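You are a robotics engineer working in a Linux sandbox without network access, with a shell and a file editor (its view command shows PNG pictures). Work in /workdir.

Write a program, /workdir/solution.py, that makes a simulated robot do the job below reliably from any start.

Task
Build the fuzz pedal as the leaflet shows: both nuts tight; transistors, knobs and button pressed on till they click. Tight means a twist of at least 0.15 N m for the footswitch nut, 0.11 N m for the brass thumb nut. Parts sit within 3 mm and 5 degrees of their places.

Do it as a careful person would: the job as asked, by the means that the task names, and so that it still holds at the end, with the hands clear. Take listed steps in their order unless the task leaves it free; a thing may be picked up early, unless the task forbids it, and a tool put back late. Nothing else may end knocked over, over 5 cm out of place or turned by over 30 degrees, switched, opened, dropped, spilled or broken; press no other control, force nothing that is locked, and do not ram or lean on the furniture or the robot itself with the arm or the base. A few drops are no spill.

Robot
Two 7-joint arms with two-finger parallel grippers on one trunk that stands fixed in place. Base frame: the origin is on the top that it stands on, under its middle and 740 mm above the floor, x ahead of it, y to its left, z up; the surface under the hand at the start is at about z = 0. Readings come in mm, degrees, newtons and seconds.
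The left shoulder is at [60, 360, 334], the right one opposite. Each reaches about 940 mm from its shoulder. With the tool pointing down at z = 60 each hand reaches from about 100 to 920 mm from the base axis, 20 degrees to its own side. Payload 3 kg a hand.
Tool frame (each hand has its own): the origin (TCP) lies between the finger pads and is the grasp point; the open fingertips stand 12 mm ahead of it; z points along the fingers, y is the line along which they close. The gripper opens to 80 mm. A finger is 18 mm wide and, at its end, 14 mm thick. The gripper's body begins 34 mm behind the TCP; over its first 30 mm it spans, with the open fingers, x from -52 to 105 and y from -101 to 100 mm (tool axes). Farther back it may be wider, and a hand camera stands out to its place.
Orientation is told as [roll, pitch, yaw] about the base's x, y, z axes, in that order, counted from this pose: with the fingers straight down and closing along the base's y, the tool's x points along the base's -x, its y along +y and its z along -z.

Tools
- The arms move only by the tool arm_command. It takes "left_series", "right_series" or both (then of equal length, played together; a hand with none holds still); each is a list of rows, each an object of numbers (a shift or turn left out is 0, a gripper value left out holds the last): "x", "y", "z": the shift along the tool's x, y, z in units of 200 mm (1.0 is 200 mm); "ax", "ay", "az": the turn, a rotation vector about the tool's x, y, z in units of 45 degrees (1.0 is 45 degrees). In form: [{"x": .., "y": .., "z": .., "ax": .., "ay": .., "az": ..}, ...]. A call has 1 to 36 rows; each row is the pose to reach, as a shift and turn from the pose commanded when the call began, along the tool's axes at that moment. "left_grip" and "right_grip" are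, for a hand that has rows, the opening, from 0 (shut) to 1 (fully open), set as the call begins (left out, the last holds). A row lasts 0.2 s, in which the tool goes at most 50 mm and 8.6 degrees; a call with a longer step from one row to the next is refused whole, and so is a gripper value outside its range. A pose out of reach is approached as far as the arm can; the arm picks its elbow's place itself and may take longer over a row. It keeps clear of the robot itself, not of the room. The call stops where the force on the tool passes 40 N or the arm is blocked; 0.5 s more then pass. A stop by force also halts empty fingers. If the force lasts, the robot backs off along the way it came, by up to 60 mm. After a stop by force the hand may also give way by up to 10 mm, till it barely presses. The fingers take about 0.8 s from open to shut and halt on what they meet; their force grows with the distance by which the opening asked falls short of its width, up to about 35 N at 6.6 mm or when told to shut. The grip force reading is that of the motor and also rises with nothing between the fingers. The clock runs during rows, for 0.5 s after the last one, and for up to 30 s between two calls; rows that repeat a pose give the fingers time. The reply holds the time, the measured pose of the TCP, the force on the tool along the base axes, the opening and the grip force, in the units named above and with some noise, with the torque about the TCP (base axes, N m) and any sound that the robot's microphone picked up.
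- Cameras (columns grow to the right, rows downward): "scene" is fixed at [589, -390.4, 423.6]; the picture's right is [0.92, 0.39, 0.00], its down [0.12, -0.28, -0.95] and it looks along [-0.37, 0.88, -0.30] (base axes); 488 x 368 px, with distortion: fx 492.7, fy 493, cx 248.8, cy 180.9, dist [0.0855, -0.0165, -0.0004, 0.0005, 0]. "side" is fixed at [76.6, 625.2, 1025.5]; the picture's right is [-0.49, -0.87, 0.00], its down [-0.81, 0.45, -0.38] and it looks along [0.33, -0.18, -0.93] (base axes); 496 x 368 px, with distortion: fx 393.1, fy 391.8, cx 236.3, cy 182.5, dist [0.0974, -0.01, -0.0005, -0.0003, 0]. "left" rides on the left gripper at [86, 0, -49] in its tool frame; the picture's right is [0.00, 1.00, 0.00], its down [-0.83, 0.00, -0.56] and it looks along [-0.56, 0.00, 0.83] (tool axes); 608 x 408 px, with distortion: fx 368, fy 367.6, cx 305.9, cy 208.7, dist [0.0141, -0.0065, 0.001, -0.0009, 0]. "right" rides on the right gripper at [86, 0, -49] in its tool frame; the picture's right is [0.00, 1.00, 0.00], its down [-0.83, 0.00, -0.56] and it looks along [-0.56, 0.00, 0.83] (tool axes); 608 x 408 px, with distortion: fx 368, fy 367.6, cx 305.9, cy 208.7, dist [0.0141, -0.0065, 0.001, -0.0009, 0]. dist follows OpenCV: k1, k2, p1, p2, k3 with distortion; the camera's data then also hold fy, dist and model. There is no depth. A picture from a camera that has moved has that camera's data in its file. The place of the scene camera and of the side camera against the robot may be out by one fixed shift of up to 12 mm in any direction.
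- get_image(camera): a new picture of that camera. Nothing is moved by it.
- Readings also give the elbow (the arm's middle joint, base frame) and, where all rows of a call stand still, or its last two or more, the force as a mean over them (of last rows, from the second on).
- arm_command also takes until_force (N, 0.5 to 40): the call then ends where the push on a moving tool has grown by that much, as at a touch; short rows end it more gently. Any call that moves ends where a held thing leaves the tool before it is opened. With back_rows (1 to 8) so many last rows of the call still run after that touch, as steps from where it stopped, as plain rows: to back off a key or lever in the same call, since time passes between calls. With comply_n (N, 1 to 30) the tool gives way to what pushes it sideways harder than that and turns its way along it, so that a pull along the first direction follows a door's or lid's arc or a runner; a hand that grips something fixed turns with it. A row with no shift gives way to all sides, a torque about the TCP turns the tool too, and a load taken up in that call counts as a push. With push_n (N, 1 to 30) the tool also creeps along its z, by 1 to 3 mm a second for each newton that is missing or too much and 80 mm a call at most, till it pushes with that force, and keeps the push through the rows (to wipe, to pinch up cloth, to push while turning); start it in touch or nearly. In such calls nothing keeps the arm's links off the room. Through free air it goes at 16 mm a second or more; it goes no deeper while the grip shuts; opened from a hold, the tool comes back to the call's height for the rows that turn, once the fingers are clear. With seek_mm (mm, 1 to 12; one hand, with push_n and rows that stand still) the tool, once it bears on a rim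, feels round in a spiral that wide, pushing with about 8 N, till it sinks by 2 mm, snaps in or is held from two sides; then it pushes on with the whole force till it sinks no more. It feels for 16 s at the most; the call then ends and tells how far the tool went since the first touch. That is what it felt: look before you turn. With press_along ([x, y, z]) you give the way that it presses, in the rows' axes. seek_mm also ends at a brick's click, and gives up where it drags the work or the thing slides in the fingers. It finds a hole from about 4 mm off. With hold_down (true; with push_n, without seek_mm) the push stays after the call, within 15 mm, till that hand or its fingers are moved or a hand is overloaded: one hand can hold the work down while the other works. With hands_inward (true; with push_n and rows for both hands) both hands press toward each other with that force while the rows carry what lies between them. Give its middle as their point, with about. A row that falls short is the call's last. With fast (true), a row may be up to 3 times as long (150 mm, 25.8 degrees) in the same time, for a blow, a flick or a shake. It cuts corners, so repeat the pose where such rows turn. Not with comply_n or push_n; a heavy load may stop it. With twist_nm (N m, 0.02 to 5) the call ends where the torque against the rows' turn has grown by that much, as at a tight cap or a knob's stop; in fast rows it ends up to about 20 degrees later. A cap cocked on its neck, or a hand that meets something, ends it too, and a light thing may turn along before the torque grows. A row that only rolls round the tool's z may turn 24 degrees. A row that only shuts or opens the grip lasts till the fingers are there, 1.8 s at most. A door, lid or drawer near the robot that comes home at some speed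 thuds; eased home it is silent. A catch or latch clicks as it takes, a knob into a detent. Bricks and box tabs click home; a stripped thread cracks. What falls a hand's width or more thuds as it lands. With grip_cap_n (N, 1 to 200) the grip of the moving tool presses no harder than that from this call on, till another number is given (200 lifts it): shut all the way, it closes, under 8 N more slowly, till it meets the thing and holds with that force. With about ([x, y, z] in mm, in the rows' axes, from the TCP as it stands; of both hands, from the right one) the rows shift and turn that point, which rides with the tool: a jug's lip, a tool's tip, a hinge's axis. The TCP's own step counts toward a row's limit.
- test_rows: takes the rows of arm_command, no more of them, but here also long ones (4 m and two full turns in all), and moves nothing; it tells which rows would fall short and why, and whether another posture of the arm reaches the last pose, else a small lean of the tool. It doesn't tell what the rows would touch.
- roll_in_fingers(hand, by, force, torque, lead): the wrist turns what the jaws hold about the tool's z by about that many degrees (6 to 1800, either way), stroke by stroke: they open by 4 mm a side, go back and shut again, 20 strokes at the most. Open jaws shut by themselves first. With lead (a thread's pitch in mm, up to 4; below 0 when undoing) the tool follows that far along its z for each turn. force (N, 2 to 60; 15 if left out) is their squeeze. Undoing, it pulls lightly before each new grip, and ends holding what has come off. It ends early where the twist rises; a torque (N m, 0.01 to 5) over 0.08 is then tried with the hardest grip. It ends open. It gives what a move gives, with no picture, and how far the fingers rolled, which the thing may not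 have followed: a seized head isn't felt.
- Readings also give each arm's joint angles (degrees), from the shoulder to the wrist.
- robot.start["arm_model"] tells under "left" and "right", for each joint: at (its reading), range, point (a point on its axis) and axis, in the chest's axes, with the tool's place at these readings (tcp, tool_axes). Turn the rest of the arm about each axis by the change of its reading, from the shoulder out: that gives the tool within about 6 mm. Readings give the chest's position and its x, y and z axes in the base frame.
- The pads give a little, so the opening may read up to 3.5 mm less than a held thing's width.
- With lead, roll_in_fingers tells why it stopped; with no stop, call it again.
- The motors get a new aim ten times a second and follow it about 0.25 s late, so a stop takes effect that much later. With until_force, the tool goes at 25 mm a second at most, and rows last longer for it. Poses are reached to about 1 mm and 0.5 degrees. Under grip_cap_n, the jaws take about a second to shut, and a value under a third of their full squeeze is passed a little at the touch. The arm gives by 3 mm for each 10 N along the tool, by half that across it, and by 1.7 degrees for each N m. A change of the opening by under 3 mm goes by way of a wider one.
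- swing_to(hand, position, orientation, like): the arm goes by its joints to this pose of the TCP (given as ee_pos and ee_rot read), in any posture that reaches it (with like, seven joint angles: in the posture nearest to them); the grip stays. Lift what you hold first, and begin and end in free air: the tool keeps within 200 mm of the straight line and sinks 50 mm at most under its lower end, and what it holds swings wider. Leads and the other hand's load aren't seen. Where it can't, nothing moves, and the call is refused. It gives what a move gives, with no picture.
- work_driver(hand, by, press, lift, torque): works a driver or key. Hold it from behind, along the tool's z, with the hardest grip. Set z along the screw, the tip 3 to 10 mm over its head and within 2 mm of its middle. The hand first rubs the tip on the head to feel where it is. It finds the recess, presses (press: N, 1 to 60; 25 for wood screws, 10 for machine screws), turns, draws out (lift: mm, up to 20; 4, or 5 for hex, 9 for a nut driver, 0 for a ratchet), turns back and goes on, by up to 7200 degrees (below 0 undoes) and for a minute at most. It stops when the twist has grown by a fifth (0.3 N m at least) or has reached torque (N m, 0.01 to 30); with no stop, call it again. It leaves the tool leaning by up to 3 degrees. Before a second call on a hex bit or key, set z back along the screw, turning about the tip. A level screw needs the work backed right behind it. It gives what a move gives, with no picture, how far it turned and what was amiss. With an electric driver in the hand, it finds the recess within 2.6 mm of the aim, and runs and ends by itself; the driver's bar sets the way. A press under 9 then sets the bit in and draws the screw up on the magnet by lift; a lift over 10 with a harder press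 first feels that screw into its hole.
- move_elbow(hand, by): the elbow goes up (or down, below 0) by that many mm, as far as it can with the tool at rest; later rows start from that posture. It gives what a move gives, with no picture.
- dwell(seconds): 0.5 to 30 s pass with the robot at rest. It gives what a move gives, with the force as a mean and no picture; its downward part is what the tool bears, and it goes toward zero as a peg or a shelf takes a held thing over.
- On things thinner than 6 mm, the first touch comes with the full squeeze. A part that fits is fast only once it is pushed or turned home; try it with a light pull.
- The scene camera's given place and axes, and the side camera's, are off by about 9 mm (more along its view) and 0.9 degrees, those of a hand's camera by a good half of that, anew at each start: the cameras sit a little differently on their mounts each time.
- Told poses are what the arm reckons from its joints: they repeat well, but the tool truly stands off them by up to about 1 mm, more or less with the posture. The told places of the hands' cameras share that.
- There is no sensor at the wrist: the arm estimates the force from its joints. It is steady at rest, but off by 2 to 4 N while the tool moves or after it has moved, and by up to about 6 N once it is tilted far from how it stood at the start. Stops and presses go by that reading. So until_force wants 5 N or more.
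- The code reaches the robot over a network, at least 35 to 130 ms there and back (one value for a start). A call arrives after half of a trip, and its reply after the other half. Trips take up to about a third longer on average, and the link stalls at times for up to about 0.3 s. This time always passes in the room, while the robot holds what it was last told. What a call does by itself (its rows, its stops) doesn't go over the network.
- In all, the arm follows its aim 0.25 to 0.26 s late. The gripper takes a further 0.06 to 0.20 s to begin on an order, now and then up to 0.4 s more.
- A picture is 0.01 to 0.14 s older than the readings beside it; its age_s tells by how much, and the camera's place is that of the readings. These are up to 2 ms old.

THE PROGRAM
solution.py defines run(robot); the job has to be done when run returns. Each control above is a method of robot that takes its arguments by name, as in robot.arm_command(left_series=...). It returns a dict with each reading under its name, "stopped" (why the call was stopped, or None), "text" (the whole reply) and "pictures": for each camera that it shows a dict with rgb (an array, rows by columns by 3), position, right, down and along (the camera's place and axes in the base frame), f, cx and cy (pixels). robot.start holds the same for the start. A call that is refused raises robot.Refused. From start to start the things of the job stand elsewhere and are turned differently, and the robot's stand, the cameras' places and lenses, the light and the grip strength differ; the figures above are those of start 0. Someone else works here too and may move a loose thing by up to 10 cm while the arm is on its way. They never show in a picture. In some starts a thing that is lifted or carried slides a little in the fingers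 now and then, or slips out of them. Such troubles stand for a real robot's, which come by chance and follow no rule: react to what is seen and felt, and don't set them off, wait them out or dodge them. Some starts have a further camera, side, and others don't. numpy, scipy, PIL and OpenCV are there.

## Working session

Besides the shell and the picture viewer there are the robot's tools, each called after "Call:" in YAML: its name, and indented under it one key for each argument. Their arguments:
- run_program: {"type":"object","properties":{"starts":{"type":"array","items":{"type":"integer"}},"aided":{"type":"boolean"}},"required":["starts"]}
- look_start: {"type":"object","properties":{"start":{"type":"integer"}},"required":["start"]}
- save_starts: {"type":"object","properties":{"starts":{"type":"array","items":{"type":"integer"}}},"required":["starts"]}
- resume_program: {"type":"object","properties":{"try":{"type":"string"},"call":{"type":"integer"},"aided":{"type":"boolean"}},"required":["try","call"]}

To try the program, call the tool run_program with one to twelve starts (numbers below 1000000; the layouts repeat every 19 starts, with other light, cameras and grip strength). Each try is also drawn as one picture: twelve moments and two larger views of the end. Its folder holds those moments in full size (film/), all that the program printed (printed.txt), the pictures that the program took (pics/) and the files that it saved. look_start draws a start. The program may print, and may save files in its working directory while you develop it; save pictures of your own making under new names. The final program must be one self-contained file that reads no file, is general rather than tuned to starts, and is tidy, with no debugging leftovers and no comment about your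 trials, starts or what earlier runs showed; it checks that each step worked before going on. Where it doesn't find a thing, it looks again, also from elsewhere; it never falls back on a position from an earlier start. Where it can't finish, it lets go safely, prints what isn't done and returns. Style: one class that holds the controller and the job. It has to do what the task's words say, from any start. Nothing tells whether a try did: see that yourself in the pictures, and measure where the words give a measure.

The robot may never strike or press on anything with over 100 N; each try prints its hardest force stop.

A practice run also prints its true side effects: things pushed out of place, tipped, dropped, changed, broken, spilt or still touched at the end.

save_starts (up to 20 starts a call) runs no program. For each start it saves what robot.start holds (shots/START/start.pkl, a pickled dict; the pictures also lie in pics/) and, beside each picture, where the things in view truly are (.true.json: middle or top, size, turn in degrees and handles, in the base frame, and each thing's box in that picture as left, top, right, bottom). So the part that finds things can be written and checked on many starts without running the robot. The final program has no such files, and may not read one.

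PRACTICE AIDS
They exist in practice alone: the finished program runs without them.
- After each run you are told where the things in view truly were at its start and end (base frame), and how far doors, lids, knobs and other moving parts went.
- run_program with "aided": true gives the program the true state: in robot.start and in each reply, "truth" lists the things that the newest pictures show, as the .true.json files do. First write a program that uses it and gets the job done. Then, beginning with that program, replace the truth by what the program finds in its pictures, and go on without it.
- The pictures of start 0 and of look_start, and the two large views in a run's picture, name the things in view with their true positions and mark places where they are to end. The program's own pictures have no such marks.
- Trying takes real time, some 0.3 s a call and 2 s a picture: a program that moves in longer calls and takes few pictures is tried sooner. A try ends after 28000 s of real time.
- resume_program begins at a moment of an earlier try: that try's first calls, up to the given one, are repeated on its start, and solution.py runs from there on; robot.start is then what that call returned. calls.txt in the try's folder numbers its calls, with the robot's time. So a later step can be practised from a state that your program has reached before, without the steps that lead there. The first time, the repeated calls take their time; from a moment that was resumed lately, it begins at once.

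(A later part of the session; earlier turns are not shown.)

Call:
resume_program:
  try: "runs/009_start7"
  call: 194
  aided: true

```text
start 7: the program ran to its end; ended at 280 s after 67 calls; force stops 1, the hardest at 40 N; side effects: fz cover is still touched; picture: runs/016_start7/film.png
truly, at the start (base frame, mm): pedal base middle [396.0, 163.0, 29.0], turned -75.0 degrees; pedal battery middle [237.0, 137.0, 9.0], turned -152.0 degrees; fuzz circuit board middle [250.0, 36.0, 18.0], turned -88.0 degrees; spacer middle [337.0, -62.0, 9.0], turned -91.0 degrees; spacer middle [150.0, -6.0, 9.0], turned 130.0 degrees; footswitch middle [455.0, 50.0, 25.0], turned 74.0 degrees; pedal cover middle [347.0, 288.0, 22.0], turned 84.0 degrees; transistor middle [229.0, 264.0, 8.0], turned -97.0 degrees; pedal knob middle [258.0, 198.0, 8.0], turned 38.0 degrees; transistor middle [330.0, 28.0, 8.0], turned -139.0 degrees; pedal knob middle [175.0, 314.0, 8.0], turned -80.0 degrees; footswitch nut middle [89.0, 228.0, 5.0], turned 80.0 degrees; brass thumb nut middle [372.0, 363.0, 6.0], turned -13.0 degrees; footswitch button middle [436.0, 357.0, 6.0], turned 138.0 degrees; pedal leaflet middle [613.0, 176.0, 133.0], turned -89.0 degrees; switch tip middle [436.0, -135.0, 9.0], turned -90.0 degrees
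truly, at the end (base frame, mm): pedal base middle [396.0, 163.0, 29.0], turned -75.0 degrees; footswitch middle [336.0, 147.0, 43.0], turned 102.0 degrees; pedal cover middle [397.0, 163.0, 28.0], turned -75.0 degrees; pedal knob middle [258.0, 198.0, 8.0], turned 38.0 degrees; pedal knob middle [175.0, 314.0, 8.0], turned -80.0 degrees; footswitch nut middle [336.0, 147.0, 58.0], turned -99.0 degrees; brass thumb nut middle [372.0, 363.0, 6.0], turned -13.0 degrees; footswitch button middle [436.0, 357.0, 6.0], turned 138.0 degrees; control knob middle [366.0, -135.0, 8.0], turned -90.0 degrees; control knob middle [301.0, -135.0, 8.0], turned -90.0 degrees; pedal leaflet middle [643.0, 180.0, 133.0], turned -90.0 degrees; control knob middle [236.0, -135.0, 8.0], turned -90.0 degrees; cream pickup middle [266.0, -205.0, 16.0], turned -85.0 degrees
0.14, 0.07, 0.1] -14.90
    truth footswitch nut [337.0, 148.0, 59.0] -16.0 1 [54.0, 63.0]
    truth base [396.0, 163.0, 29.0] 15.0 0 [0.0, 57.0]
[262s #52 p12]   > arm_command {'push_n': 6, 'twist_nm': 0.3} None | right joints allow a turn about the tool's z of: [270.0, -130.0]
[262s #52 p12] turn [-0.33 -0.48 -0.04 -0.08 -0.03 60.2 ] [ 0.6 -4.2  4.6] [0.15, 0.12, 0.0] -64.80
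[264s #53 p12]   > arm_command {'push_n': 6, 'twist_nm': 0.3} None | right joints allow a turn about the tool's z of: [210.0, -190.0]
[264s #53 p12] turn [ -0.46  -0.52   0.16   0.23   0.18 120.1 ] [ 1.  -4.1  8.9] [0.03, 0.09, 0.07] -12.00
    truth footswitch nut [336.0, 148.0, 58.0] 225.0 1 [54.0, 63.0]
    truth base [396.0, 163.0, 29.0] 15.0 0 [0.0, 57.0]
[270s #58 p13]   > arm_command {'push_n': 6, 'twist_nm': 0.3} None | right joints allow a turn about the tool's z of: [270.0, -130.0]
[270s #58 p13] turn [-0.95 -0.57  2.66  0.1   0.08 60.1 ] [ 0.  -3.5  4.1] [0.21, -0.1, 0.08] -62.20
[272s #59 p13]   > arm_command {'push_n': 6, 'twist_nm': 0.3} None | right joints allow a turn about the tool's z of: [210.0, -190.0]
[272s #59 p13] turn [ -0.82  -0.54   2.56   0.17   0.08 120.4 ] [-0.5 -2.3  5.3] [0.33, -0.12, 0.13] -9.30
    truth footswitch nut [336.0, 148.0, 58.0] 105.0 1 [53.0, 63.0]
    truth base [396.0, 163.0, 29.0] 15.0 0 [0.0, 57.0]
[275s #62 p14]   > arm_command {'right_grip': 0.4} stopped in row 5 (right hand): the force on the tool passed its limit at 40 N (the readings are from after the stop); the commanded pose is now the measured one | right joints allow a turn about the tool's z of: [280.0, -120.0] / stops so far: 1, the hardest at 40 N / stopped in row 5 (right hand): the force on the tool passed its limit at 40 N (the readings are from after the stop); the commanded pose is now the measured one
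[277s #64 p14]   > arm_command {'push_n': 6, 'twist_nm': 0.3} None | right joints allow a turn about the tool's z of: [220.0, -180.0] / stops so far: 1, the hardest at 40 N
[277s #64 p14] turn [ -0.37  -1.16   2.66   0.26   0.03 112.3 ] [0.1 0.3 5.2] [0.21, 0.09, 0.02] -15.20
[279s #65 p14]   > arm_command {'push_n': 6, 'twist_nm': 0.3} None | right joints allow a turn about the tool's z of: [160.0, -240.0] / stops so far: 1, the hardest at 40 N
[279s #65 p14] turn [ -0.28  -0.04   2.26   0.16  -0.12 172.4 ] [ 2.3 -0.1  5.6] [0.19, 0.05, -0.02] 37.30
    truth footswitch nut [336.0, 147.0, 58.0] -9.0 0 [53.0, 62.0]
    truth base [396.0, 163.0, 29.0] 15.0 0 [0.0, 57.0]
```

```bash
cd /workdir; cat > dev/p.sh <<'EOF'
#!/bin/bash
d=$(ls -d /workdir/runs/${1:-}* | tail -1); echo $d
sed -e 's/stopped in row[^|]*the force on the tool changed.*/TOUCH/' -e "s/[a-z]* joints allow a turn about the tool's z of: //" $d/printed.txt | cut -c1-${2:-260}
EOF
chmod +x dev/p.sh; dev/p.sh
```

```text
/workdir/runs/016_start7
namespace(pose=array([[-0.83,  0.  ,  0.56,  0.  ],
       [ 0.  ,  1.  ,  0.  ,  0.  ],
       [-0.56,  0.  , -0.83, 17.48],
       [ 0.  ,  0.  ,  0.  ,  1.  ]]), width=24, cost=1.7) right
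[213s #6 p0] locate footswitch nut 0.57 139 [-0.16 -0.08 -0.07  0.   -0.   -0.  ]
[215s #9 p1] refine footswitch nut 0.52 278 [ 0.   -0.02  0.    0.    0.   -0.  ]
[217s #11 p1] gripped [-0.32 -0.46 -0.01  0.06 -0.1   0.08] 22.60 [-0.3 -2.4  1.5]
[217s #12 p2] in hand footswitch nut 0.51 55 [ 0.08  0.    0.   -0.    0.   -0.  ] 22.60
[218s #14 p3] in hand footswitch nut 0.85 54 [ 0.08 -0.49  0.3   0.41  0.17 -0.  ] 22.60
[226s #18 p3]   > arm_command {'until_force': 6} TOUCH
[232s #23 p4] locate footswitch nut 0.57 139 [ 0.1   0.65 -0.01 -0.    0.   -0.  ]
[233s #25 p5] refine footswitch nut 0.66 278 [ 0.32 -0.03 -0.85  0.   -0.    0.  ]
[235s #27 p5] gripped [ 0.17  0.31 -0.03 -0.1  -0.2   0.08] 22.60 [-0.4 -2.1  2.4]
[235s #28 p6] in hand footswitch nut 0.73 58 [ 0.34  0.29  0.   -0.    0.   -0.  ] 22.60
[236s #30 p7] in hand footswitch nut 0.50 58 [ 0.05  0.02  0.19  0.03 -0.08  0.  ] 22.60
[240s #33 p8] locate cover 0.89 160 [ 0.31 -0.65 -0.28  0.   -0.   -0.45]
[241s #35 p9] in hand footswitch nut 0.53 58 [ 0.05 -0.16  0.03 -0.03 -0.02 -0.  ] 22.60
[241s #35 p9] refine cover 0.89 289 [-0.25 -0.05 -0.11  0.    0.   -0.02]
[243s #37 p9] over [  0.06  -0.26 -23.04  -0.1    0.2    0.3 ]
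[243s #37 p9] SAVED nut after call 37
[245s #38 p9]   > arm_command {'until_force': 6} TOUCH
[245s #38 p9] down [ 0.2  -0.34 -7.24 -0.1   0.1   0.3 ] [-2.3 -2.7  1.9] 0.02
    truth footswitch nut [337.0, 149.0, 62.0] 224.0 8 [56.0, 69.0]
[245s #39 p10] SAVED nutdown after call 39
[247s #40 p10]   > arm_command {'push_n': 6, 'twist_nm': 0.3} None | [270.0, -130.0]
[247s #40 p10] turn [ 0.33  0.05 -4.14 -0.26 -0.13 60.3 ] [-1.1 -3.9  6.3] [0.12, -0.12, 0.11] -69.70
[248s #41 p10]   > arm_command {'push_n': 6, 'twist_nm': 0.3} None | [210.0, -190.0]
[248s #41 p10] turn [  0.23  -0.12  -3.84   0.09  -0.3  120.4 ] [-1.4 -3.2  3. ] [0.19, -0.08, 0.04] -16.70
    truth footswitch nut [337.0, 147.0, 59.0] 103.0 1 [54.0, 64.0]
    truth base [396.0, 163.0, 29.0] 15.0 0 [0.0, 57.0]
[254s #46 p11]   > arm_command {'push_n': 6, 'twist_nm': 0.3} None | [270.0, -130.0]
[254s #46 p11] turn [-0.16 -0.   -2.54  0.21 -0.11 60.3 ] [-1.9 -5.4  6.6] [0.29, -0.09, 0.02] -68.10
[256s #47 p11]   > arm_command {'push_n': 6, 'twist_nm': 0.3} None | [210.0, -190.0]
[256s #47 p11] turn [ -0.19   0.14  -2.34   0.03  -0.4  120.3 ] [-0.1 -4.3  6.5] [0.14, 0.07, 0.1] -14.90
    truth footswitch nut [337.0, 148.0, 59.0] -16.0 1 [54.0, 63.0]
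    truth base [396.0, 163.0, 29.0] 15.0 0 [0.0, 57.0]
[262s #52 p12]   > arm_command {'push_n': 6, 'twist_nm': 0.3} None | [270.0, -130.0]
[262s #52 p12] turn [-0.33 -0.48 -0.04 -0.08 -0.03 60.2 ] [ 0.6 -4.2  4.6] [0.15, 0.12, 0.0] -64.80
[264s #53 p12]   > arm_command {'push_n': 6, 'twist_nm': 0.3} None | [210.0, -190.0]
[264s #53 p12] turn [ -0.46  -0.52   0.16   0.23   0.18 120.1 ] [ 1.  -4.1  8.9] [0.03, 0.09, 0.07] -12.00
    truth footswitch nut [336.0, 148.0, 58.0] 225.0 1 [54.0, 63.0]
    truth base [396.0, 163.0, 29.0] 15.0 0 [0.0, 57.0]
[270s #58 p13]   > arm_command {'push_n': 6, 'twist_nm': 0.3} None | [270.0, -130.0]
[270s #58 p13] turn [-0.95 -0.57  2.66  0.1   0.08 60.1 ] [ 0.  -3.5  4.1] [0.21, -0.1, 0.08] -62.20
[272s #59 p13]   > arm_command {'push_n': 6, 'twist_nm': 0.3} None | [210.0, -190.0]
[272s #59 p13] turn [ -0.82  -0.54   2.56   0.17   0.08 120.4 ] [-0.5 -2.3  5.3] [0.33, -0.12, 0.13] -9.30
    truth footswitch nut [336.0, 148.0, 58.0] 105.0 1 [53.0, 63.0]
    truth base [396.0, 163.0, 29.0] 15.0 0 [0.0, 57.0]
[275s #62 p14]   > arm_command {'right_grip': 0.4} stopped in row 5 (right hand): the force on the tool passed its limit at 40 N (the readings are from after the stop); the commanded pose is now the measured one | [280.0, -120.0] / stops so far: 1, the hardest
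[277s #64 p14]   > arm_command {'push_n': 6, 'twist_nm': 0.3} None | [220.0, -180.0] / stops so far: 1, the hardest at 40 N
[277s #64 p14] turn [ -0.37  -1.16   2.66   0.26   0.03 112.3 ] [0.1 0.3 5.2] [0.21, 0.09, 0.02] -15.20
[279s #65 p14]   > arm_command {'push_n': 6, 'twist_nm': 0.3} None | [160.0, -240.0] / stops so far: 1, the hardest at 40 N
[279s #65 p14] turn [ -0.28  -0.04   2.26   0.16  -0.12 172.4 ] [ 2.3 -0.1  5.6] [0.19, 0.05, -0.02] 37.30
    truth footswitch nut [336.0, 147.0, 58.0] -9.0 0 [53.0, 62.0]
    truth base [396.0, 163.0, 29.0] 15.0 0 [0.0, 57.0]
```

```bash
cd /workdir; ls; ls src dev runs; wc -l src/*.py dev/*.py; cat src/00_head.py src/10_init.py
```

```text
__pycache__
dev
pics
runs
shots
solution.py
src
start0
dev:
ba.py
balls.py
dev0.py
e1.py
e2.py
e3.py
e4.py
e5.py
e6.py
e7.py
e8.py
geo.py
kin0.py
lib0.py
mk.sh
off.py
p.sh
sheet.py
show.py
t1.py
t2.py
t3.py
t4.py
t5.py
t6.py
truth.py

runs:
002_start2
003_start7
004_start7
005_start7
006_start7
007_start7
008_start7
009_start7
010_start7
011_start7
012_start7
013_start7
014_start7
015_start7
016_start7

src:
00_head.py
10_init.py
20_arm.py
30_see.py
50_handle.py
  140 src/00_head.py
   21 src/10_init.py
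  317 src/20_arm.py
  205 src/30_see.py
  211 src/50_handle.py
   33 dev/ba.py
   16 dev/balls.py
   36 dev/dev0.py
   17 dev/e1.py
   37 dev/e2.py
   27 dev/e3.py
   28 dev/e4.py
   37 dev/e5.py
   21 dev/e6.py
   24 dev/e7.py
   26 dev/e8.py
  111 dev/geo.py
   29 dev/kin0.py
   41 dev/lib0.py
   42 dev/off.py
   11 dev/sheet.py
    8 dev/show.py
   18 dev/t1.py
   13 dev/t2.py
   19 dev/t3.py
    8 dev/t4.py
   18 dev/t5.py
   15 dev/t6.py
    9 dev/truth.py
 1538 total
"""Build the fuzz pedal as its leaflet shows.

Lengths are in mm, poses are 4 x 4 matrices in the base frame. A part's frame has its origin under
its middle, z up and x towards the end of the pedal that carries the tall stud.
"""
import heapq
from types import SimpleNamespace

import cv2
import numpy as np
from scipy.spatial.transform import Rotation


def box(x, y, length, width, low, high):
    return ('box', x, y, length / 2, width / 2, low, high)


def cylinder(x, y, diameter, low, high, top_diameter=None):
    return ('cylinder', x, y, diameter / 2, (top_diameter or diameter) / 2, low, high)


def rim(x, y, diameter, height):
    return ('rim', x, y, diameter / 2, diameter / 2, height, height)


def frame(x=0.0, y=0.0, z=0.0, yaw=0.0, pitch=0.0, roll=0.0):
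    pose = np.eye(4)
    pose[:3, :3] = Rotation.from_euler('xyz', [roll, pitch, yaw], degrees=True).as_matrix()
    pose[:3, 3] = x, y, z
    return pose


def nudge(vector):
    """The pose made of a shift and a rotation vector in degrees."""
    pose = np.eye(4)
    pose[:3, :3] = cv2.Rodrigues(np.radians(np.array(vector[3:], float)))[0]
    pose[:3, 3] = vector[:3]
    return pose


def offset(start, end):
    """Shift and rotation vector (degrees) from one pose to another, along the first one's axes."""
    change = inverse(start) @ end
    return np.r_[change[:3, 3], Rotation.from_matrix(change[:3, :3]).as_rotvec(degrees=True)]


def carry(pose, points):
    moved = points @ np.swapaxes(pose[..., :3, :3], -1, -2)
    return moved + (pose[:3, 3] if pose.ndim == 2 else pose[:, None, :3, 3])


def above(pose, rise):
    """The tool pose drawn back along the fingers till it is so much higher."""
    pose = np.array(pose)
    pose[..., :3, 3] += pose[..., :3, 2] * rise / np.minimum(pose[..., 2:3, 2], -0.5)
    return pose


def heading(pose):
    return np.degrees(np.arctan2(pose[1, 0], pose[0, 0]))


def length(vectors):
    return np.sqrt((np.asarray(vectors) ** 2).sum(-1))


def solid(*gaps):
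    """Signed distance from a box, given the distances from its faces."""
    gaps = np.array(gaps)
    return np.sqrt((np.maximum(gaps, 0) ** 2).sum(0)) + np.minimum(gaps.max(0), 0)


inverse = np.linalg.inv
BOTH = (1, -1)
HANDS = ('left', 'right')
FIXED = (0, 0, 0, 0, 0, 0)
DOWN = np.diag([-1.0, 1.0, -1.0, 1.0])

# The arm's links as (offset along x, twist about x, offset along z), and balls that cover each link.
LINKS = [(0, 0, 0), (0, -90, 0), (0, 90, 316), (82.5, 90, 0), (-82.5, -90, 384), (0, 90, 0), (88, 90, 0)]
WRIST_TO_TCP = 207
BALLS = np.array(
    [(0, 0, y, z, r) for y, z, r in ((-75, 0, 60), (-30, -50, 60), (0, -120, 60), (0, -180, 60))]
    + [(1, 0, y, z, r) for y, z, r in ((0, 75, 60), (-55, 35, 60), (-120, 0, 60), (-175, 0, 60))]
    + [(2, 0, 0, -85, 58), (2, 45, 30, -40, 56), (2, 82, 58, 0, 58)]
    + [(3, 0, 0, 56, 58), (3, -45, 45, 30, 56), (3, -82, 95, 0, 60)]
    + [(4, 0, 0, -220, 60), (4, 0, 45, -170, 50), (4, 0, 82, -120, 36), (4, 0, 92, -65, 40), (4, 0, 75, 0, 56)]
    + [(5, 0, 0, 5, 54), (5, 85, 32, 0, 52), (5, 88, -15, 0, 48), (6, 0, 0, 75, 48)]
    + [(7, 0, y, z, r) for y in (-74, -38, 0, 38, 74) for z, r in ((-62, 30), (-95, 33))]
    + [(7, 0, 64, -122, 30), (7, 0, -64, -122, 30), (7, -28, 0, -62, 30), (7, -28, 0, -92, 30)]
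    + [(7, 93, 0, -72, 25), (7, 50, 0, -100, 20), (7, 0, 0, -8, 20)], float)
HAND_CORNERS = np.array([(-52, y, z) for y in (-22, 0, 22) for z in (-46, -100)] + [(93.5, 0, -48), (112, 0, -80)]
                        + [(x, y, -38) for x in (-28, 28) for y in range(-100, 101, 25)])
OUTER_BALLS = slice(18, None)
INNER_BALLS = slice(0, 9)
PARKED = np.radians([0, -30, 0, -105, 0, 90, 0])

SHAPES = {
    'base': [box(0, 0, 180, 64, 2.5, 6), box(-62, 0, 27.8, 27.8, 6, 24.7), box(-62, 0, 21.6, 21.6, 24.7, 24.7),
             cylinder(-14, 0, 6, 6, 43), cylinder(70, 0, 6, 6, 55.8)]
    + [cylinder(x, 20 * side, 5, 6, 26) for x in (-4, 64) for side in BOTH]
    + [box(30 + 26.6 * end, 0, 2.8, 33.6, 6, 13.7) for end in BOTH]
    + [box(30 + 20.1 * end, 15.4 * side, 15.8, 2.8, 6, 13.7) for end in BOTH for side in BOTH],
    'battery': [box(0, 0, 48, 26.5, 0, 17.5)],
    'board': [box(0, 0, 103, 46, 0, 1.65), rim(-41.5, 0, 7.8, 1.65), rim(42.5, 0, 7.8, 1.65)]
    + [piece for side in BOTH for piece in (
        cylinder(-17.5, 13.5 * side, 16, 1.65, 6.1), rim(-17.5, 13.5 * side, 10.45, 6.1),
        cylinder(10.5, 14.5 * side, 15.8, 1.65, 18.15), cylinder(10.5, 14.5 * side, 6, 18.15, 34.8))],
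    'transistor': [cylinder(0, 0, 9.6, 0, 14.5)],
    'spacer': [cylinder(0, 0, 13, 0, 16.7), rim(0, 0, 7.1, 16.7)],
    'footswitch': [box(0, 0, 19.8, 19.8, 0, 26.7), cylinder(0, 0, 11.8, 26.7, 39), cylinder(0, 0, 8, 39, 49.3)],
    'cover': [box(0, 0, 172, 56, 0, 43), rim(-62, 0, 13.4, 43), rim(70, 0, 7.5, 43),
              rim(38, 14.5, 8.75, 43), rim(38, -14.5, 8.75, 43)],
    'thumb nut': [cylinder(0, 0, 16, 0, 10.3), rim(0, 0, 6.7, 10.3)],
    'footswitch nut': [cylinder(0, 0, 24, 0, 9), rim(0, 0, 12.6, 9)],
    'knob': [cylinder(0, 0, 17, 0, 14.7, 14.6), rim(0, 0, 11, 14.7)],
    'button': [cylinder(0, 0, 22, 0, 10)],
    'guitar knob': [cylinder(0, 0, 25, 0, 14, 21), rim(0, 0, 17, 15)],
    'guitar switch tip': [cylinder(0, 0, 11, 0, 16, 9)],
}
ANY_TURN = tuple(range(0, 360, 15))
SYMMETRY = {'base': (0,), 'battery': (0,), 'board': (0,), 'cover': (0,), 'footswitch': (0, 90, 180, 270)}
# How a part is held: where (x, y), how far the fingertips stay over its foot, its width there, and the
# hand's turns. The first hold is for fitting the part, the others only for fetching it from a tight corner.
HOLDS = {
    'base': [(-14, 0, 28, 6, ANY_TURN[::2]), (-62, 0, 10, 27.8, (0, 90, 180, 270))],
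    'battery': [(0, 0, 4, 26.5, (0, 180)), (0, 0, 4, 48, (90, 270)), (14, 0, 4, 26.5, (0, 180)), (-14, 0, 4, 26.5, (0, 180))],
    'board': [(10.5, 0, 5, 44.8, (0, 180))] + [(10.5, 14.5 * side, 20, 6, ANY_TURN[::2]) for side in BOTH],
    'transistor': [(0, 0, 6.5, 9.6, (0,)), (0, 0, 2, 9.6, (0,))],
    'spacer': [(0, 0, 5, 13, (0,)), (0, 0, 2, 13, (0,))],
    'footswitch': [(0, 0, 10, 19.8, (0,)), (0, 0, 28, 11.8, (0, 22, 45, 68))],
    'cover': [(22, 0, 20, 56, (0, 180)), (-22, 0, 20, 56, (0, 180))],
    'thumb nut': [(0, 0, 2.5, 16, (0,))],
    'footswitch nut': [(0, 0, 2.5, 24, (0,))],
    'knob': [(0, 0, 3, 16.5, (0,))],
    'button': [(0, 0, 2.5, 22, (0,))],
}
# Leans of the hand, each with how far the part then stands ahead of the grasp point.
LEANS = [(0, 0), (-18, 0), (20, 0), (-34, 0), (40, 0), (-34, 4), (55, 3), (-34, 7), (55, 7)]
HOVER = 72
LEAFLET_LEAN = np.radians(27)
TRAVEL_FLOOR = 74


class PedalBuilder:
    """Controls both arms, finds the parts with the hand cameras and builds the pedal."""

    def __init__(self, robot):
        self.robot = robot
        self.wall = 550.0
        self.leaflet = frame(450, 600)
        self.things = []
        self.clouds = {}
        self.arms = [self.make_arm(hand) for hand in HANDS]

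    def log(self, *words):
        print(*words)

    def trace(self, *words):
        pass
```

```bash
cd /workdir; cat src/20_arm.py
```

```text
    # ---------------------------------------------------------------- kinematics

    def make_arm(self, hand):
        model = self.robot.start['arm_model'][hand]
        side = -1 if hand == 'left' else 1
        sign = np.array([side, 1, side, -1, side, -1, side])
        zero = np.array([0, 0, 0, 0, 0, 180, 45 * side])
        limits = np.sort(np.radians(np.array(model['range']) * sign[:, None] + zero[:, None]), axis=1)
        arm = SimpleNamespace(
            name=hand, sign=sign, zero=zero, low=limits[:, 0], high=limits[:, 1],
            shoulder=np.add(model['point'][0], self.robot.start['chest position']),
            flange=frame(z=WRIST_TO_TCP), calibrated=False, load=None, roadmap=None,
            parked=PARKED + np.radians(zero) * (np.arange(7) == 6))
        self.note(self.robot.start, arm)
        arm.flange = frame(z=WRIST_TO_TCP, yaw=45 * round(heading(inverse(self.links(arm, arm.q)[0, 7]) @ arm.pose) / 45))
        picture = self.robot.start['pictures'][hand]
        camera = frame(*picture['position'])
        camera[:3, :3] = Rotation.from_matrix(np.c_[picture['right'], picture['down'], picture['along']]).as_matrix()
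        arm.aim, arm.camera = arm.pose, inverse(arm.pose) @ camera
        return arm

    @staticmethod
    def links(arm, postures):
        """The frames of the seven links and of the tool, for each posture."""
        postures = np.atleast_2d(postures)
        frames = np.zeros((len(postures), 8, 4, 4))
        pose = np.eye(4)
        pose[:3, 3] = arm.shoulder
        for joint, (along, twist, up) in enumerate(LINKS):
            c, s = np.cos(postures[:, joint]), np.sin(postures[:, joint])
            ct, st = np.cos(np.radians(twist)), np.sin(np.radians(twist))
            step = np.zeros((len(postures), 4, 4))
            step[:, :3, 0] = np.c_[c, s * ct, s * st]
            step[:, :3, 1] = np.c_[-s, c * ct, c * st]
            step[:, :3, 2] = 0, -st, ct
            step[:, :, 3] = along, -st * up, ct * up, 1
            pose = frames[:, joint] = pose @ step
        frames[:, 7] = pose @ arm.flange
        return frames

    @staticmethod
    def postures(arm, poses, step=5):
        """All postures that give the tool poses, by the last joint's angle, and the pose that each one gives."""
        last = np.arange(arm.low[6] + 0.05, arm.high[6], np.radians(step))
        index = np.repeat(np.arange(len(poses)), len(last))
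        q7 = np.tile(last, len(poses))[:, None]
        hub = (np.asarray(poses) @ inverse(arm.flange))[index]
        x6 = hub[:, :3, 0] * np.cos(q7) - hub[:, :3, 1] * np.sin(q7)
        y6 = -hub[:, :3, 2]
        z6 = np.cross(x6, y6)
        reach = hub[:, :3, 3] - LINKS[6][0] * x6 - arm.shoulder
        bend, upper, fore = LINKS[3][0], LINKS[2][2], LINKS[4][2]
        a, b = np.hypot(upper, bend), np.hypot(fore, bend)
        found = []

        def dot(u, v):
            return (u * v).sum(1, keepdims=True)

        with np.errstate(invalid='ignore', divide='ignore'):
            q4 = np.arccos((a * a + b * b - dot(reach, reach)) / (2 * a * b))
            q4 += np.arctan2(upper, bend) + np.arctan2(fore, bend) - 2 * np.pi
            across = bend * (np.cos(q4) - 1) + upper * np.sin(q4)
            along = fore - bend * np.sin(q4) + upper * np.cos(q4)
            spread = np.arccos(along / np.hypot(dot(reach, x6), dot(reach, y6)))
            for wrist in BOTH:
                q6 = (np.arctan2(dot(reach, x6), dot(reach, y6)) + wrist * spread + 1) % (2 * np.pi) - 1
                z5 = x6 * np.sin(q6) + y6 * np.cos(q6)
                x4 = (reach - along * z5) / across
                q5 = np.arctan2(dot(x4, z6), dot(x4, x6 * np.cos(q6) - y6 * np.sin(q6)))
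                z3, x3 = x4 * np.sin(q4) + z5 * np.cos(q4), x4 * np.cos(q4) - z5 * np.sin(q4)
                for lean in BOTH:
                    q1, q2 = np.arctan2(lean * z3[:, 1:2], lean * z3[:, :1]), lean * np.arccos(z3[:, 2:])
                    x2 = np.c_[np.cos(q1) * np.cos(q2), np.sin(q1) * np.cos(q2), -np.sin(q2)]
                    q3 = np.arctan2(x3[:, 1:2] * np.cos(q1) - x3[:, :1] * np.sin(q1), dot(x3, x2))
                    found.append(np.c_[q1, q2, q3, q4, q5, q6, q7])
        found, index = np.vstack(found), np.tile(index, 4)
        valid = ((found > arm.low + 0.04) & (found < arm.high - 0.04)).all(1)
        return found[valid], index[valid]

    def follow(self, arm, postures, poses):
        """The postures that the arm takes on a short straight move to the poses, and whether it gets there."""
        postures = np.atleast_2d(postures).copy()
        for _ in range(10):
            frames = self.links(arm, postures)
            tool = frames[:, 7]
            turn = Rotation.from_matrix(poses[..., :3, :3] @ tool[:, :3, :3].transpose(0, 2, 1)).as_rotvec()
            error = np.c_[(poses[..., :3, 3] - tool[:, :3, 3]) / 300, turn]
            axes = frames[:, :7, :3, 2]
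            rates = np.concatenate([np.cross(axes, tool[:, None, :3, 3] - frames[:, :7, :3, 3]) / 300, axes], 2)
            step = rates @ np.linalg.solve(rates.transpose(0, 2, 1) @ rates + 1e-4 * np.eye(6), error[..., None])
            step = step[..., 0] * np.minimum(1, 0.3 / (np.abs(step).max(1) + 1e-9))
            postures += step
            if np.abs(error).max() < 1e-3:
                break
        inside = ((postures > arm.low + 0.015) & (postures < arm.high - 0.015)).all(1)
        return postures, inside & (np.abs(error).max(1) < 3e-3)

    def balls(self, arm, postures):
        frames = self.links(arm, postures)[:, BALLS[:, 0].astype(int)]
        return (frames[..., :3, :3] @ BALLS[:, 1:4, None])[..., 0] + frames[..., :3, 3]

    # ---------------------------------------------------------------- clearances

    def room_gap(self, points):
        """Distance of points from the walls, the leaflets, the mast and the feet of both arms."""
        x, y, z = np.moveaxis(points, -1, 0)
        u, v, _ = np.moveaxis(carry(inverse(self.leaflet), points), -1, 0)
        gaps = [self.wall - y, y + 540, self.leaflet[0, 3] + 205 - x,
                solid(z * np.sin(LEAFLET_LEAN) - u * np.cos(LEAFLET_LEAN), v - 210, z - 268),
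                solid(np.hypot(x, y) - 50, z - 70), solid(np.abs(x + 24) - 96, np.abs(y) - 28, np.abs(z - 92) - 16),
                np.hypot(x + 15 + 0.1 * z, y) - 28]
        for arm in self.arms:
            ahead, aside = x - arm.shoulder[0], y - arm.shoulder[1]
            gaps.append(solid(np.hypot(ahead - np.clip(ahead, -90, 0), aside) - 73 + 0.08 * z.clip(0, 140), z - 140))
            gaps.append(solid(np.abs(ahead + 70) - 88, np.abs(aside) - 94, z - 22))
        return np.min(gaps, 0)

    def tool_gap(self, poses, load=None, floor=-100.0):
        """The least distance of the hand and its load from the room, and from the zone that the robot keeps free."""
        hand = BALLS[BALLS[:, 0] == 7]
        balls, corners = carry(poses, hand[:, 1:4]), carry(poses, HAND_CORNERS)
        gaps = np.minimum(self.room_gap(balls), balls[..., 2] - floor) - hand[:, 4]
        gaps[:, -1] += 10
        gaps = [gaps] + [length(corners[..., :2] - arm.shoulder[:2] * (0.9, 0.98)) - 89 for arm in self.arms]
        if load:
            points = carry(poses @ load.grip, self.cloud(load.kind, 25))
            gaps.append(np.minimum(self.room_gap(points) + 8, points[..., 2] - floor))
        return np.hstack(gaps).min(1)

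    def arm_gap(self, arm, postures, floor=-100.0):
        """The least distance of the arm from the room and the robot, and of the hand and its load from a floor."""
        balls, radius = self.balls(arm, postures), BALLS[:, 4]
        other, limb = self.other(arm), (BALLS[:, 0] > 0) & (BALLS[:, 0] < 7)
        gap = (np.minimum(self.room_gap(balls[:, limb]), balls[:, limb, 2] - 45) - radius[limb]).min(1)
        gap = np.minimum(gap, self.wall - 60 - balls[:, 0, 1])
        for mine, theirs, sizes in ((OUTER_BALLS, balls[:, INNER_BALLS], radius[INNER_BALLS] + 8),
                                    (slice(4, None), self.balls(other, other.q), radius + 5)):
            own = balls[:, mine]
            square = (own ** 2).sum(2)[:, :, None] + (theirs ** 2).sum(2)[:, None] - 2 * own @ theirs.transpose(0, 2, 1)
            gap = np.minimum(gap, (np.sqrt(square.clip(0)) - radius[mine, None] - sizes).min((1, 2)))
        return np.minimum(gap, self.tool_gap(self.links(arm, postures)[:, 7], arm.load, floor))

    def cloud(self, kind, step=3.0):
        """Points on a part's edges and, for the cover, on its top."""
        if (kind, step) not in self.clouds:
            points = self.edges(SHAPES[kind], step=step)[0]
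            if kind == 'cover':
                points = np.vstack([points, [(x, y, 43) for x in np.arange(-80, 81, 3 * step) for y in (-16, 0, 16)]])
            self.clouds[kind, step] = points
        return self.clouds[kind, step]

    def hand_gap(self, poses, opening, but=None):
        """For each tool pose, how near the hand is to the known things; below zero if it meets the table."""
        poses = np.asarray(poses)
        near = [carry(thing.pose, self.cloud(thing.kind)) for thing in self.things if thing is not but
                and length(thing.pose[:3, 3] - poses[:, :3, 3]).min() < 230]
        points = np.vstack(near + [np.full((1, 3), 1e4)])
        x, y, z = np.moveaxis((points - poses[:, None, :3, 3]) @ poses[:, :3, :3], -1, 0)
        y, half = np.abs(y), opening / 2
        gaps = np.min([solid(np.abs(x) - 9, np.abs(y - half - 7) - 7, z - 12),
                       solid(np.abs(x) - 11, np.abs(y - half - 15) - 11, z + 10),
                       solid(np.abs(x) - 32, y - 102, z + 34), solid(np.abs(x - 26) - 78, y - 22, z + 46)], 0).min(1)
        corners = np.vstack([HAND_CORNERS] + [(x, side * (half + 14), 12) for x in (-9, 9) for side in BOTH])
        return np.where(carry(poses, corners)[..., 2].min(1) > 1, gaps, -1.0)

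    def other(self, arm):
        return self.arms[arm is self.arms[0]]

    # ---------------------------------------------------------------- moving

    @staticmethod
    def note(reply, arm):
        roll, pitch, yaw = reply[arm.name + '_ee_rot']
        arm.pose = frame(*reply[arm.name + '_ee_pos'], yaw, pitch, roll) @ DOWN
        arm.q = np.radians(np.array(reply[arm.name + '_joint angles']) * arm.sign + arm.zero)
        arm.gap = reply[arm.name + '_finger_gap']
        arm.force = np.array(reply[arm.name + '_force'])
        arm.twist = reply[arm.name + '_wrist_torque'][2]

    def call(self, control, **arguments):
        reply = getattr(self.robot, control)(**arguments)
        for arm in self.arms:
            self.note(reply, arm)
        return reply

    def move(self, arm, pose=None, step=35.0, turn=7.0, opening=None, rest=0, **options):
        """Take the tool straight to the pose; the reply tells whether the move was stopped."""
        change = np.zeros(6) if pose is None else offset(arm.aim, pose)
        count = int(np.clip(np.ceil(max(length(change[:3]) / step, length(change[3:]) / turn)), 1, 36 - rest))
        shares = np.minimum(np.arange(1, count + rest + 1) / count, 1)
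        rows = [dict(zip(('x', 'y', 'z', 'ax', 'ay', 'az'), map(float, share * change / np.repeat([200, 45], 3))))
                for share in shares]
        options[arm.name + '_series'] = rows
        if opening is not None:
            options[arm.name + '_grip'] = float(np.clip(opening / 80, 0, 1))
        reply = self.call('arm_command', **options)
        lost = reply['stopped'] or 'push_n' in options or 'out of reach' in reply['text']
        arm.aim = arm.pose if lost else arm.aim @ nudge(change)
        return reply

    def settle(self, arm, pose):
        """Go to a pose in free air and take out what the arm is then still off by."""
        reply = self.move(arm, pose)
        for _ in range(2):
            error = offset(arm.pose, pose)
            if reply['stopped'] or length(error[:2]) < 0.6 and abs(error[2]) < 1.5 and length(error[3:]) < 0.5:
                break
            reply = self.move(arm, arm.aim @ nudge(error))
        return reply

    def route(self, arm, goal):
        """Postures by which the arm can swing to the goal, clear of everything, or None."""
        ends = np.array([arm.q, goal])
        margin = min(20.0, self.arm_gap(arm, ends, TRAVEL_FLOOR - 20).min() - 2)
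        if arm.roadmap is None:
            random = np.random.default_rng(0)
            side = np.sign(arm.shoulder[1])
            poses = [frame(x, y * side, z, yaw) @ DOWN for x, y, z, yaw in
                     random.uniform([150, -100, 200, -180], [560, 480, 620, 180], (400, 4))]
            arm.roadmap = random.permutation(self.postures(arm, poses, 25)[0])[:900]
        tools = self.links(arm, ends)[:, 7]
        nodes = [ends, arm.parked[None]]
        for shift in ((0, 0, 60), (0, 0, 130), (60, 0, 100), (-50, 0, 100), (60, -60, 100), (60, 60, 100)):
            lifted, reached = self.follow(arm, ends, frame(*shift) @ tools)
            nodes.append(lifted[reached])
        nodes = np.vstack(nodes + [arm.roadmap])
        nodes = nodes[(self.arm_gap(arm, nodes, TRAVEL_FLOOR - 20) > 25) | (np.arange(len(nodes)) < 2)]
        weights = np.array([1.5, 1.5, 1.5, 1.2, 1, 1, 0.5])
        remaining = length((nodes - goal) * weights)
        queue, parents = [(0.0, 0.0, 0, 0)], {}
        for _ in range(6000):
            if not queue:
                break
            _, cost, node, parent = heapq.heappop(queue)
            if node in parents:
                continue
            count = int(np.abs(nodes[node] - nodes[parent]).max() / 0.05) + 2
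            leg = np.linspace(nodes[parent], nodes[node], count)
            near = np.minimum(length(leg - ends[0]), length(leg - ends[1]))
            if node and (self.arm_gap(arm, leg, TRAVEL_FLOOR - 20) < np.minimum(20, margin + 30 * near)).any():
                continue
            parents[node] = parent
            if node == 1:
                path = [1]
                while path[0]:
                    path.insert(0, parents[path[0]])
                return nodes[path]
            costs = cost + length((nodes - nodes[node]) * weights) + 0.3
            for after in np.r_[1, np.argsort(costs + remaining)[:30], np.argsort(costs)[:30]]:
                heapq.heappush(queue, (costs[after] + 1.5 * remaining[after], costs[after], after, node))
        return None

    def travel(self, arm, goal):
        """Swing to a posture; False if there is no way or the arm did not get there."""
        other = self.other(arm)
        if goal is not arm.parked and np.abs(other.q - other.parked).max() > 0.3:
            self.travel(other, other.parked)
        if np.abs(arm.q - goal).max() < 0.01:
            return True
        path = self.route(arm, goal)
        if path is None:
            return False
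        legs = list(zip(path, path[1:]))
        while legs:
            start, end = legs.pop(0)
            track = self.links(arm, np.linspace(start, end, 9))[:, 7]
            bow = track[:, :3, 3] - np.linspace(track[0, :3, 3], track[-1, :3, 3], 9)
            if length(bow).max() > 120 or track[:, 2, 3].min() < track[[0, -1], 2, 3].min() - 30:
                legs[:0] = [(start, (start + end) / 2), ((start + end) / 2, end)]
                continue
            angles = Rotation.from_matrix((track[-1] @ DOWN)[:3, :3]).as_euler('xyz', degrees=True)
            try:
                reply = self.call('swing_to', hand=arm.name, position=track[-1, :3, 3].tolist(),
                                  orientation=angles.tolist(), like=((np.degrees(end) - arm.zero) * arm.sign).tolist())
            except self.robot.Refused as refusal:
                self.log('swing refused', refusal)
                return False
            arm.aim = arm.pose if reply['stopped'] else track[-1]
            if reply['stopped'] or length(offset(arm.pose, track[-1])[:3]) > 8:
                self.log('swing stopped', reply['stopped'], offset(arm.pose, track[-1]))
                arm.aim = arm.pose
                return False
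            self.trace('swing', arm, end)
        return True

    def options(self, arm, poses, rise=0.0, margin=12.0):
        """The best posture for each tool pose that the arm can take and also reach from `rise` above it.

        Gives (cost, index of the pose, posture above it), cheapest first.
        """
        poses = np.reshape(poses, (-1, 4, 4))
        free = np.flatnonzero(self.tool_gap(poses) > margin) if len(poses) else []
        if not len(free):
            return []
        low, index = self.postures(arm, poses[free], 5 if len(free) < 40 else 10)
        if not len(low):
            return []
        other, index = self.other(arm), free[index]
        standing, other.q = other.q, other.parked
        slack = np.minimum(low - arm.low, arm.high - low)
        cost = (np.clip(0.45 - slack, 0, None) ** 2).sum(1) * 25 + 0.25 * (low[:, [2, 4]] ** 2).sum(1)
        cost += 0.12 * length(low - arm.q) + 8 * np.clip(low[:, 3] + 0.8, 0, None)
        gap = np.concatenate([self.arm_gap(arm, low[start:start + 1000]) for start in range(0, len(low), 1000)])
        cost += (np.clip(45 - gap, 0, None) / 20) ** 2
        order = np.lexsort((cost, index))
        order = order[gap[order] > margin]
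        order = order[np.arange(len(order)) - np.searchsorted(index[order], index[order]) < 8]
        high, index, cost = low[order], index[order], cost[order]
        for share in (0.5, 1) if rise and len(order) else ():
            high, reached = self.follow(arm, high, above(poses[index], rise * share))
            cost = np.where(reached & (self.arm_gap(arm, high) > margin), cost, np.inf)
        other.q = standing
        best = {}
        for i in np.argsort(cost):
            if np.isfinite(cost[i]):
                best.setdefault(index[i], (cost[i], index[i], high[i]))
        return list(best.values())
```

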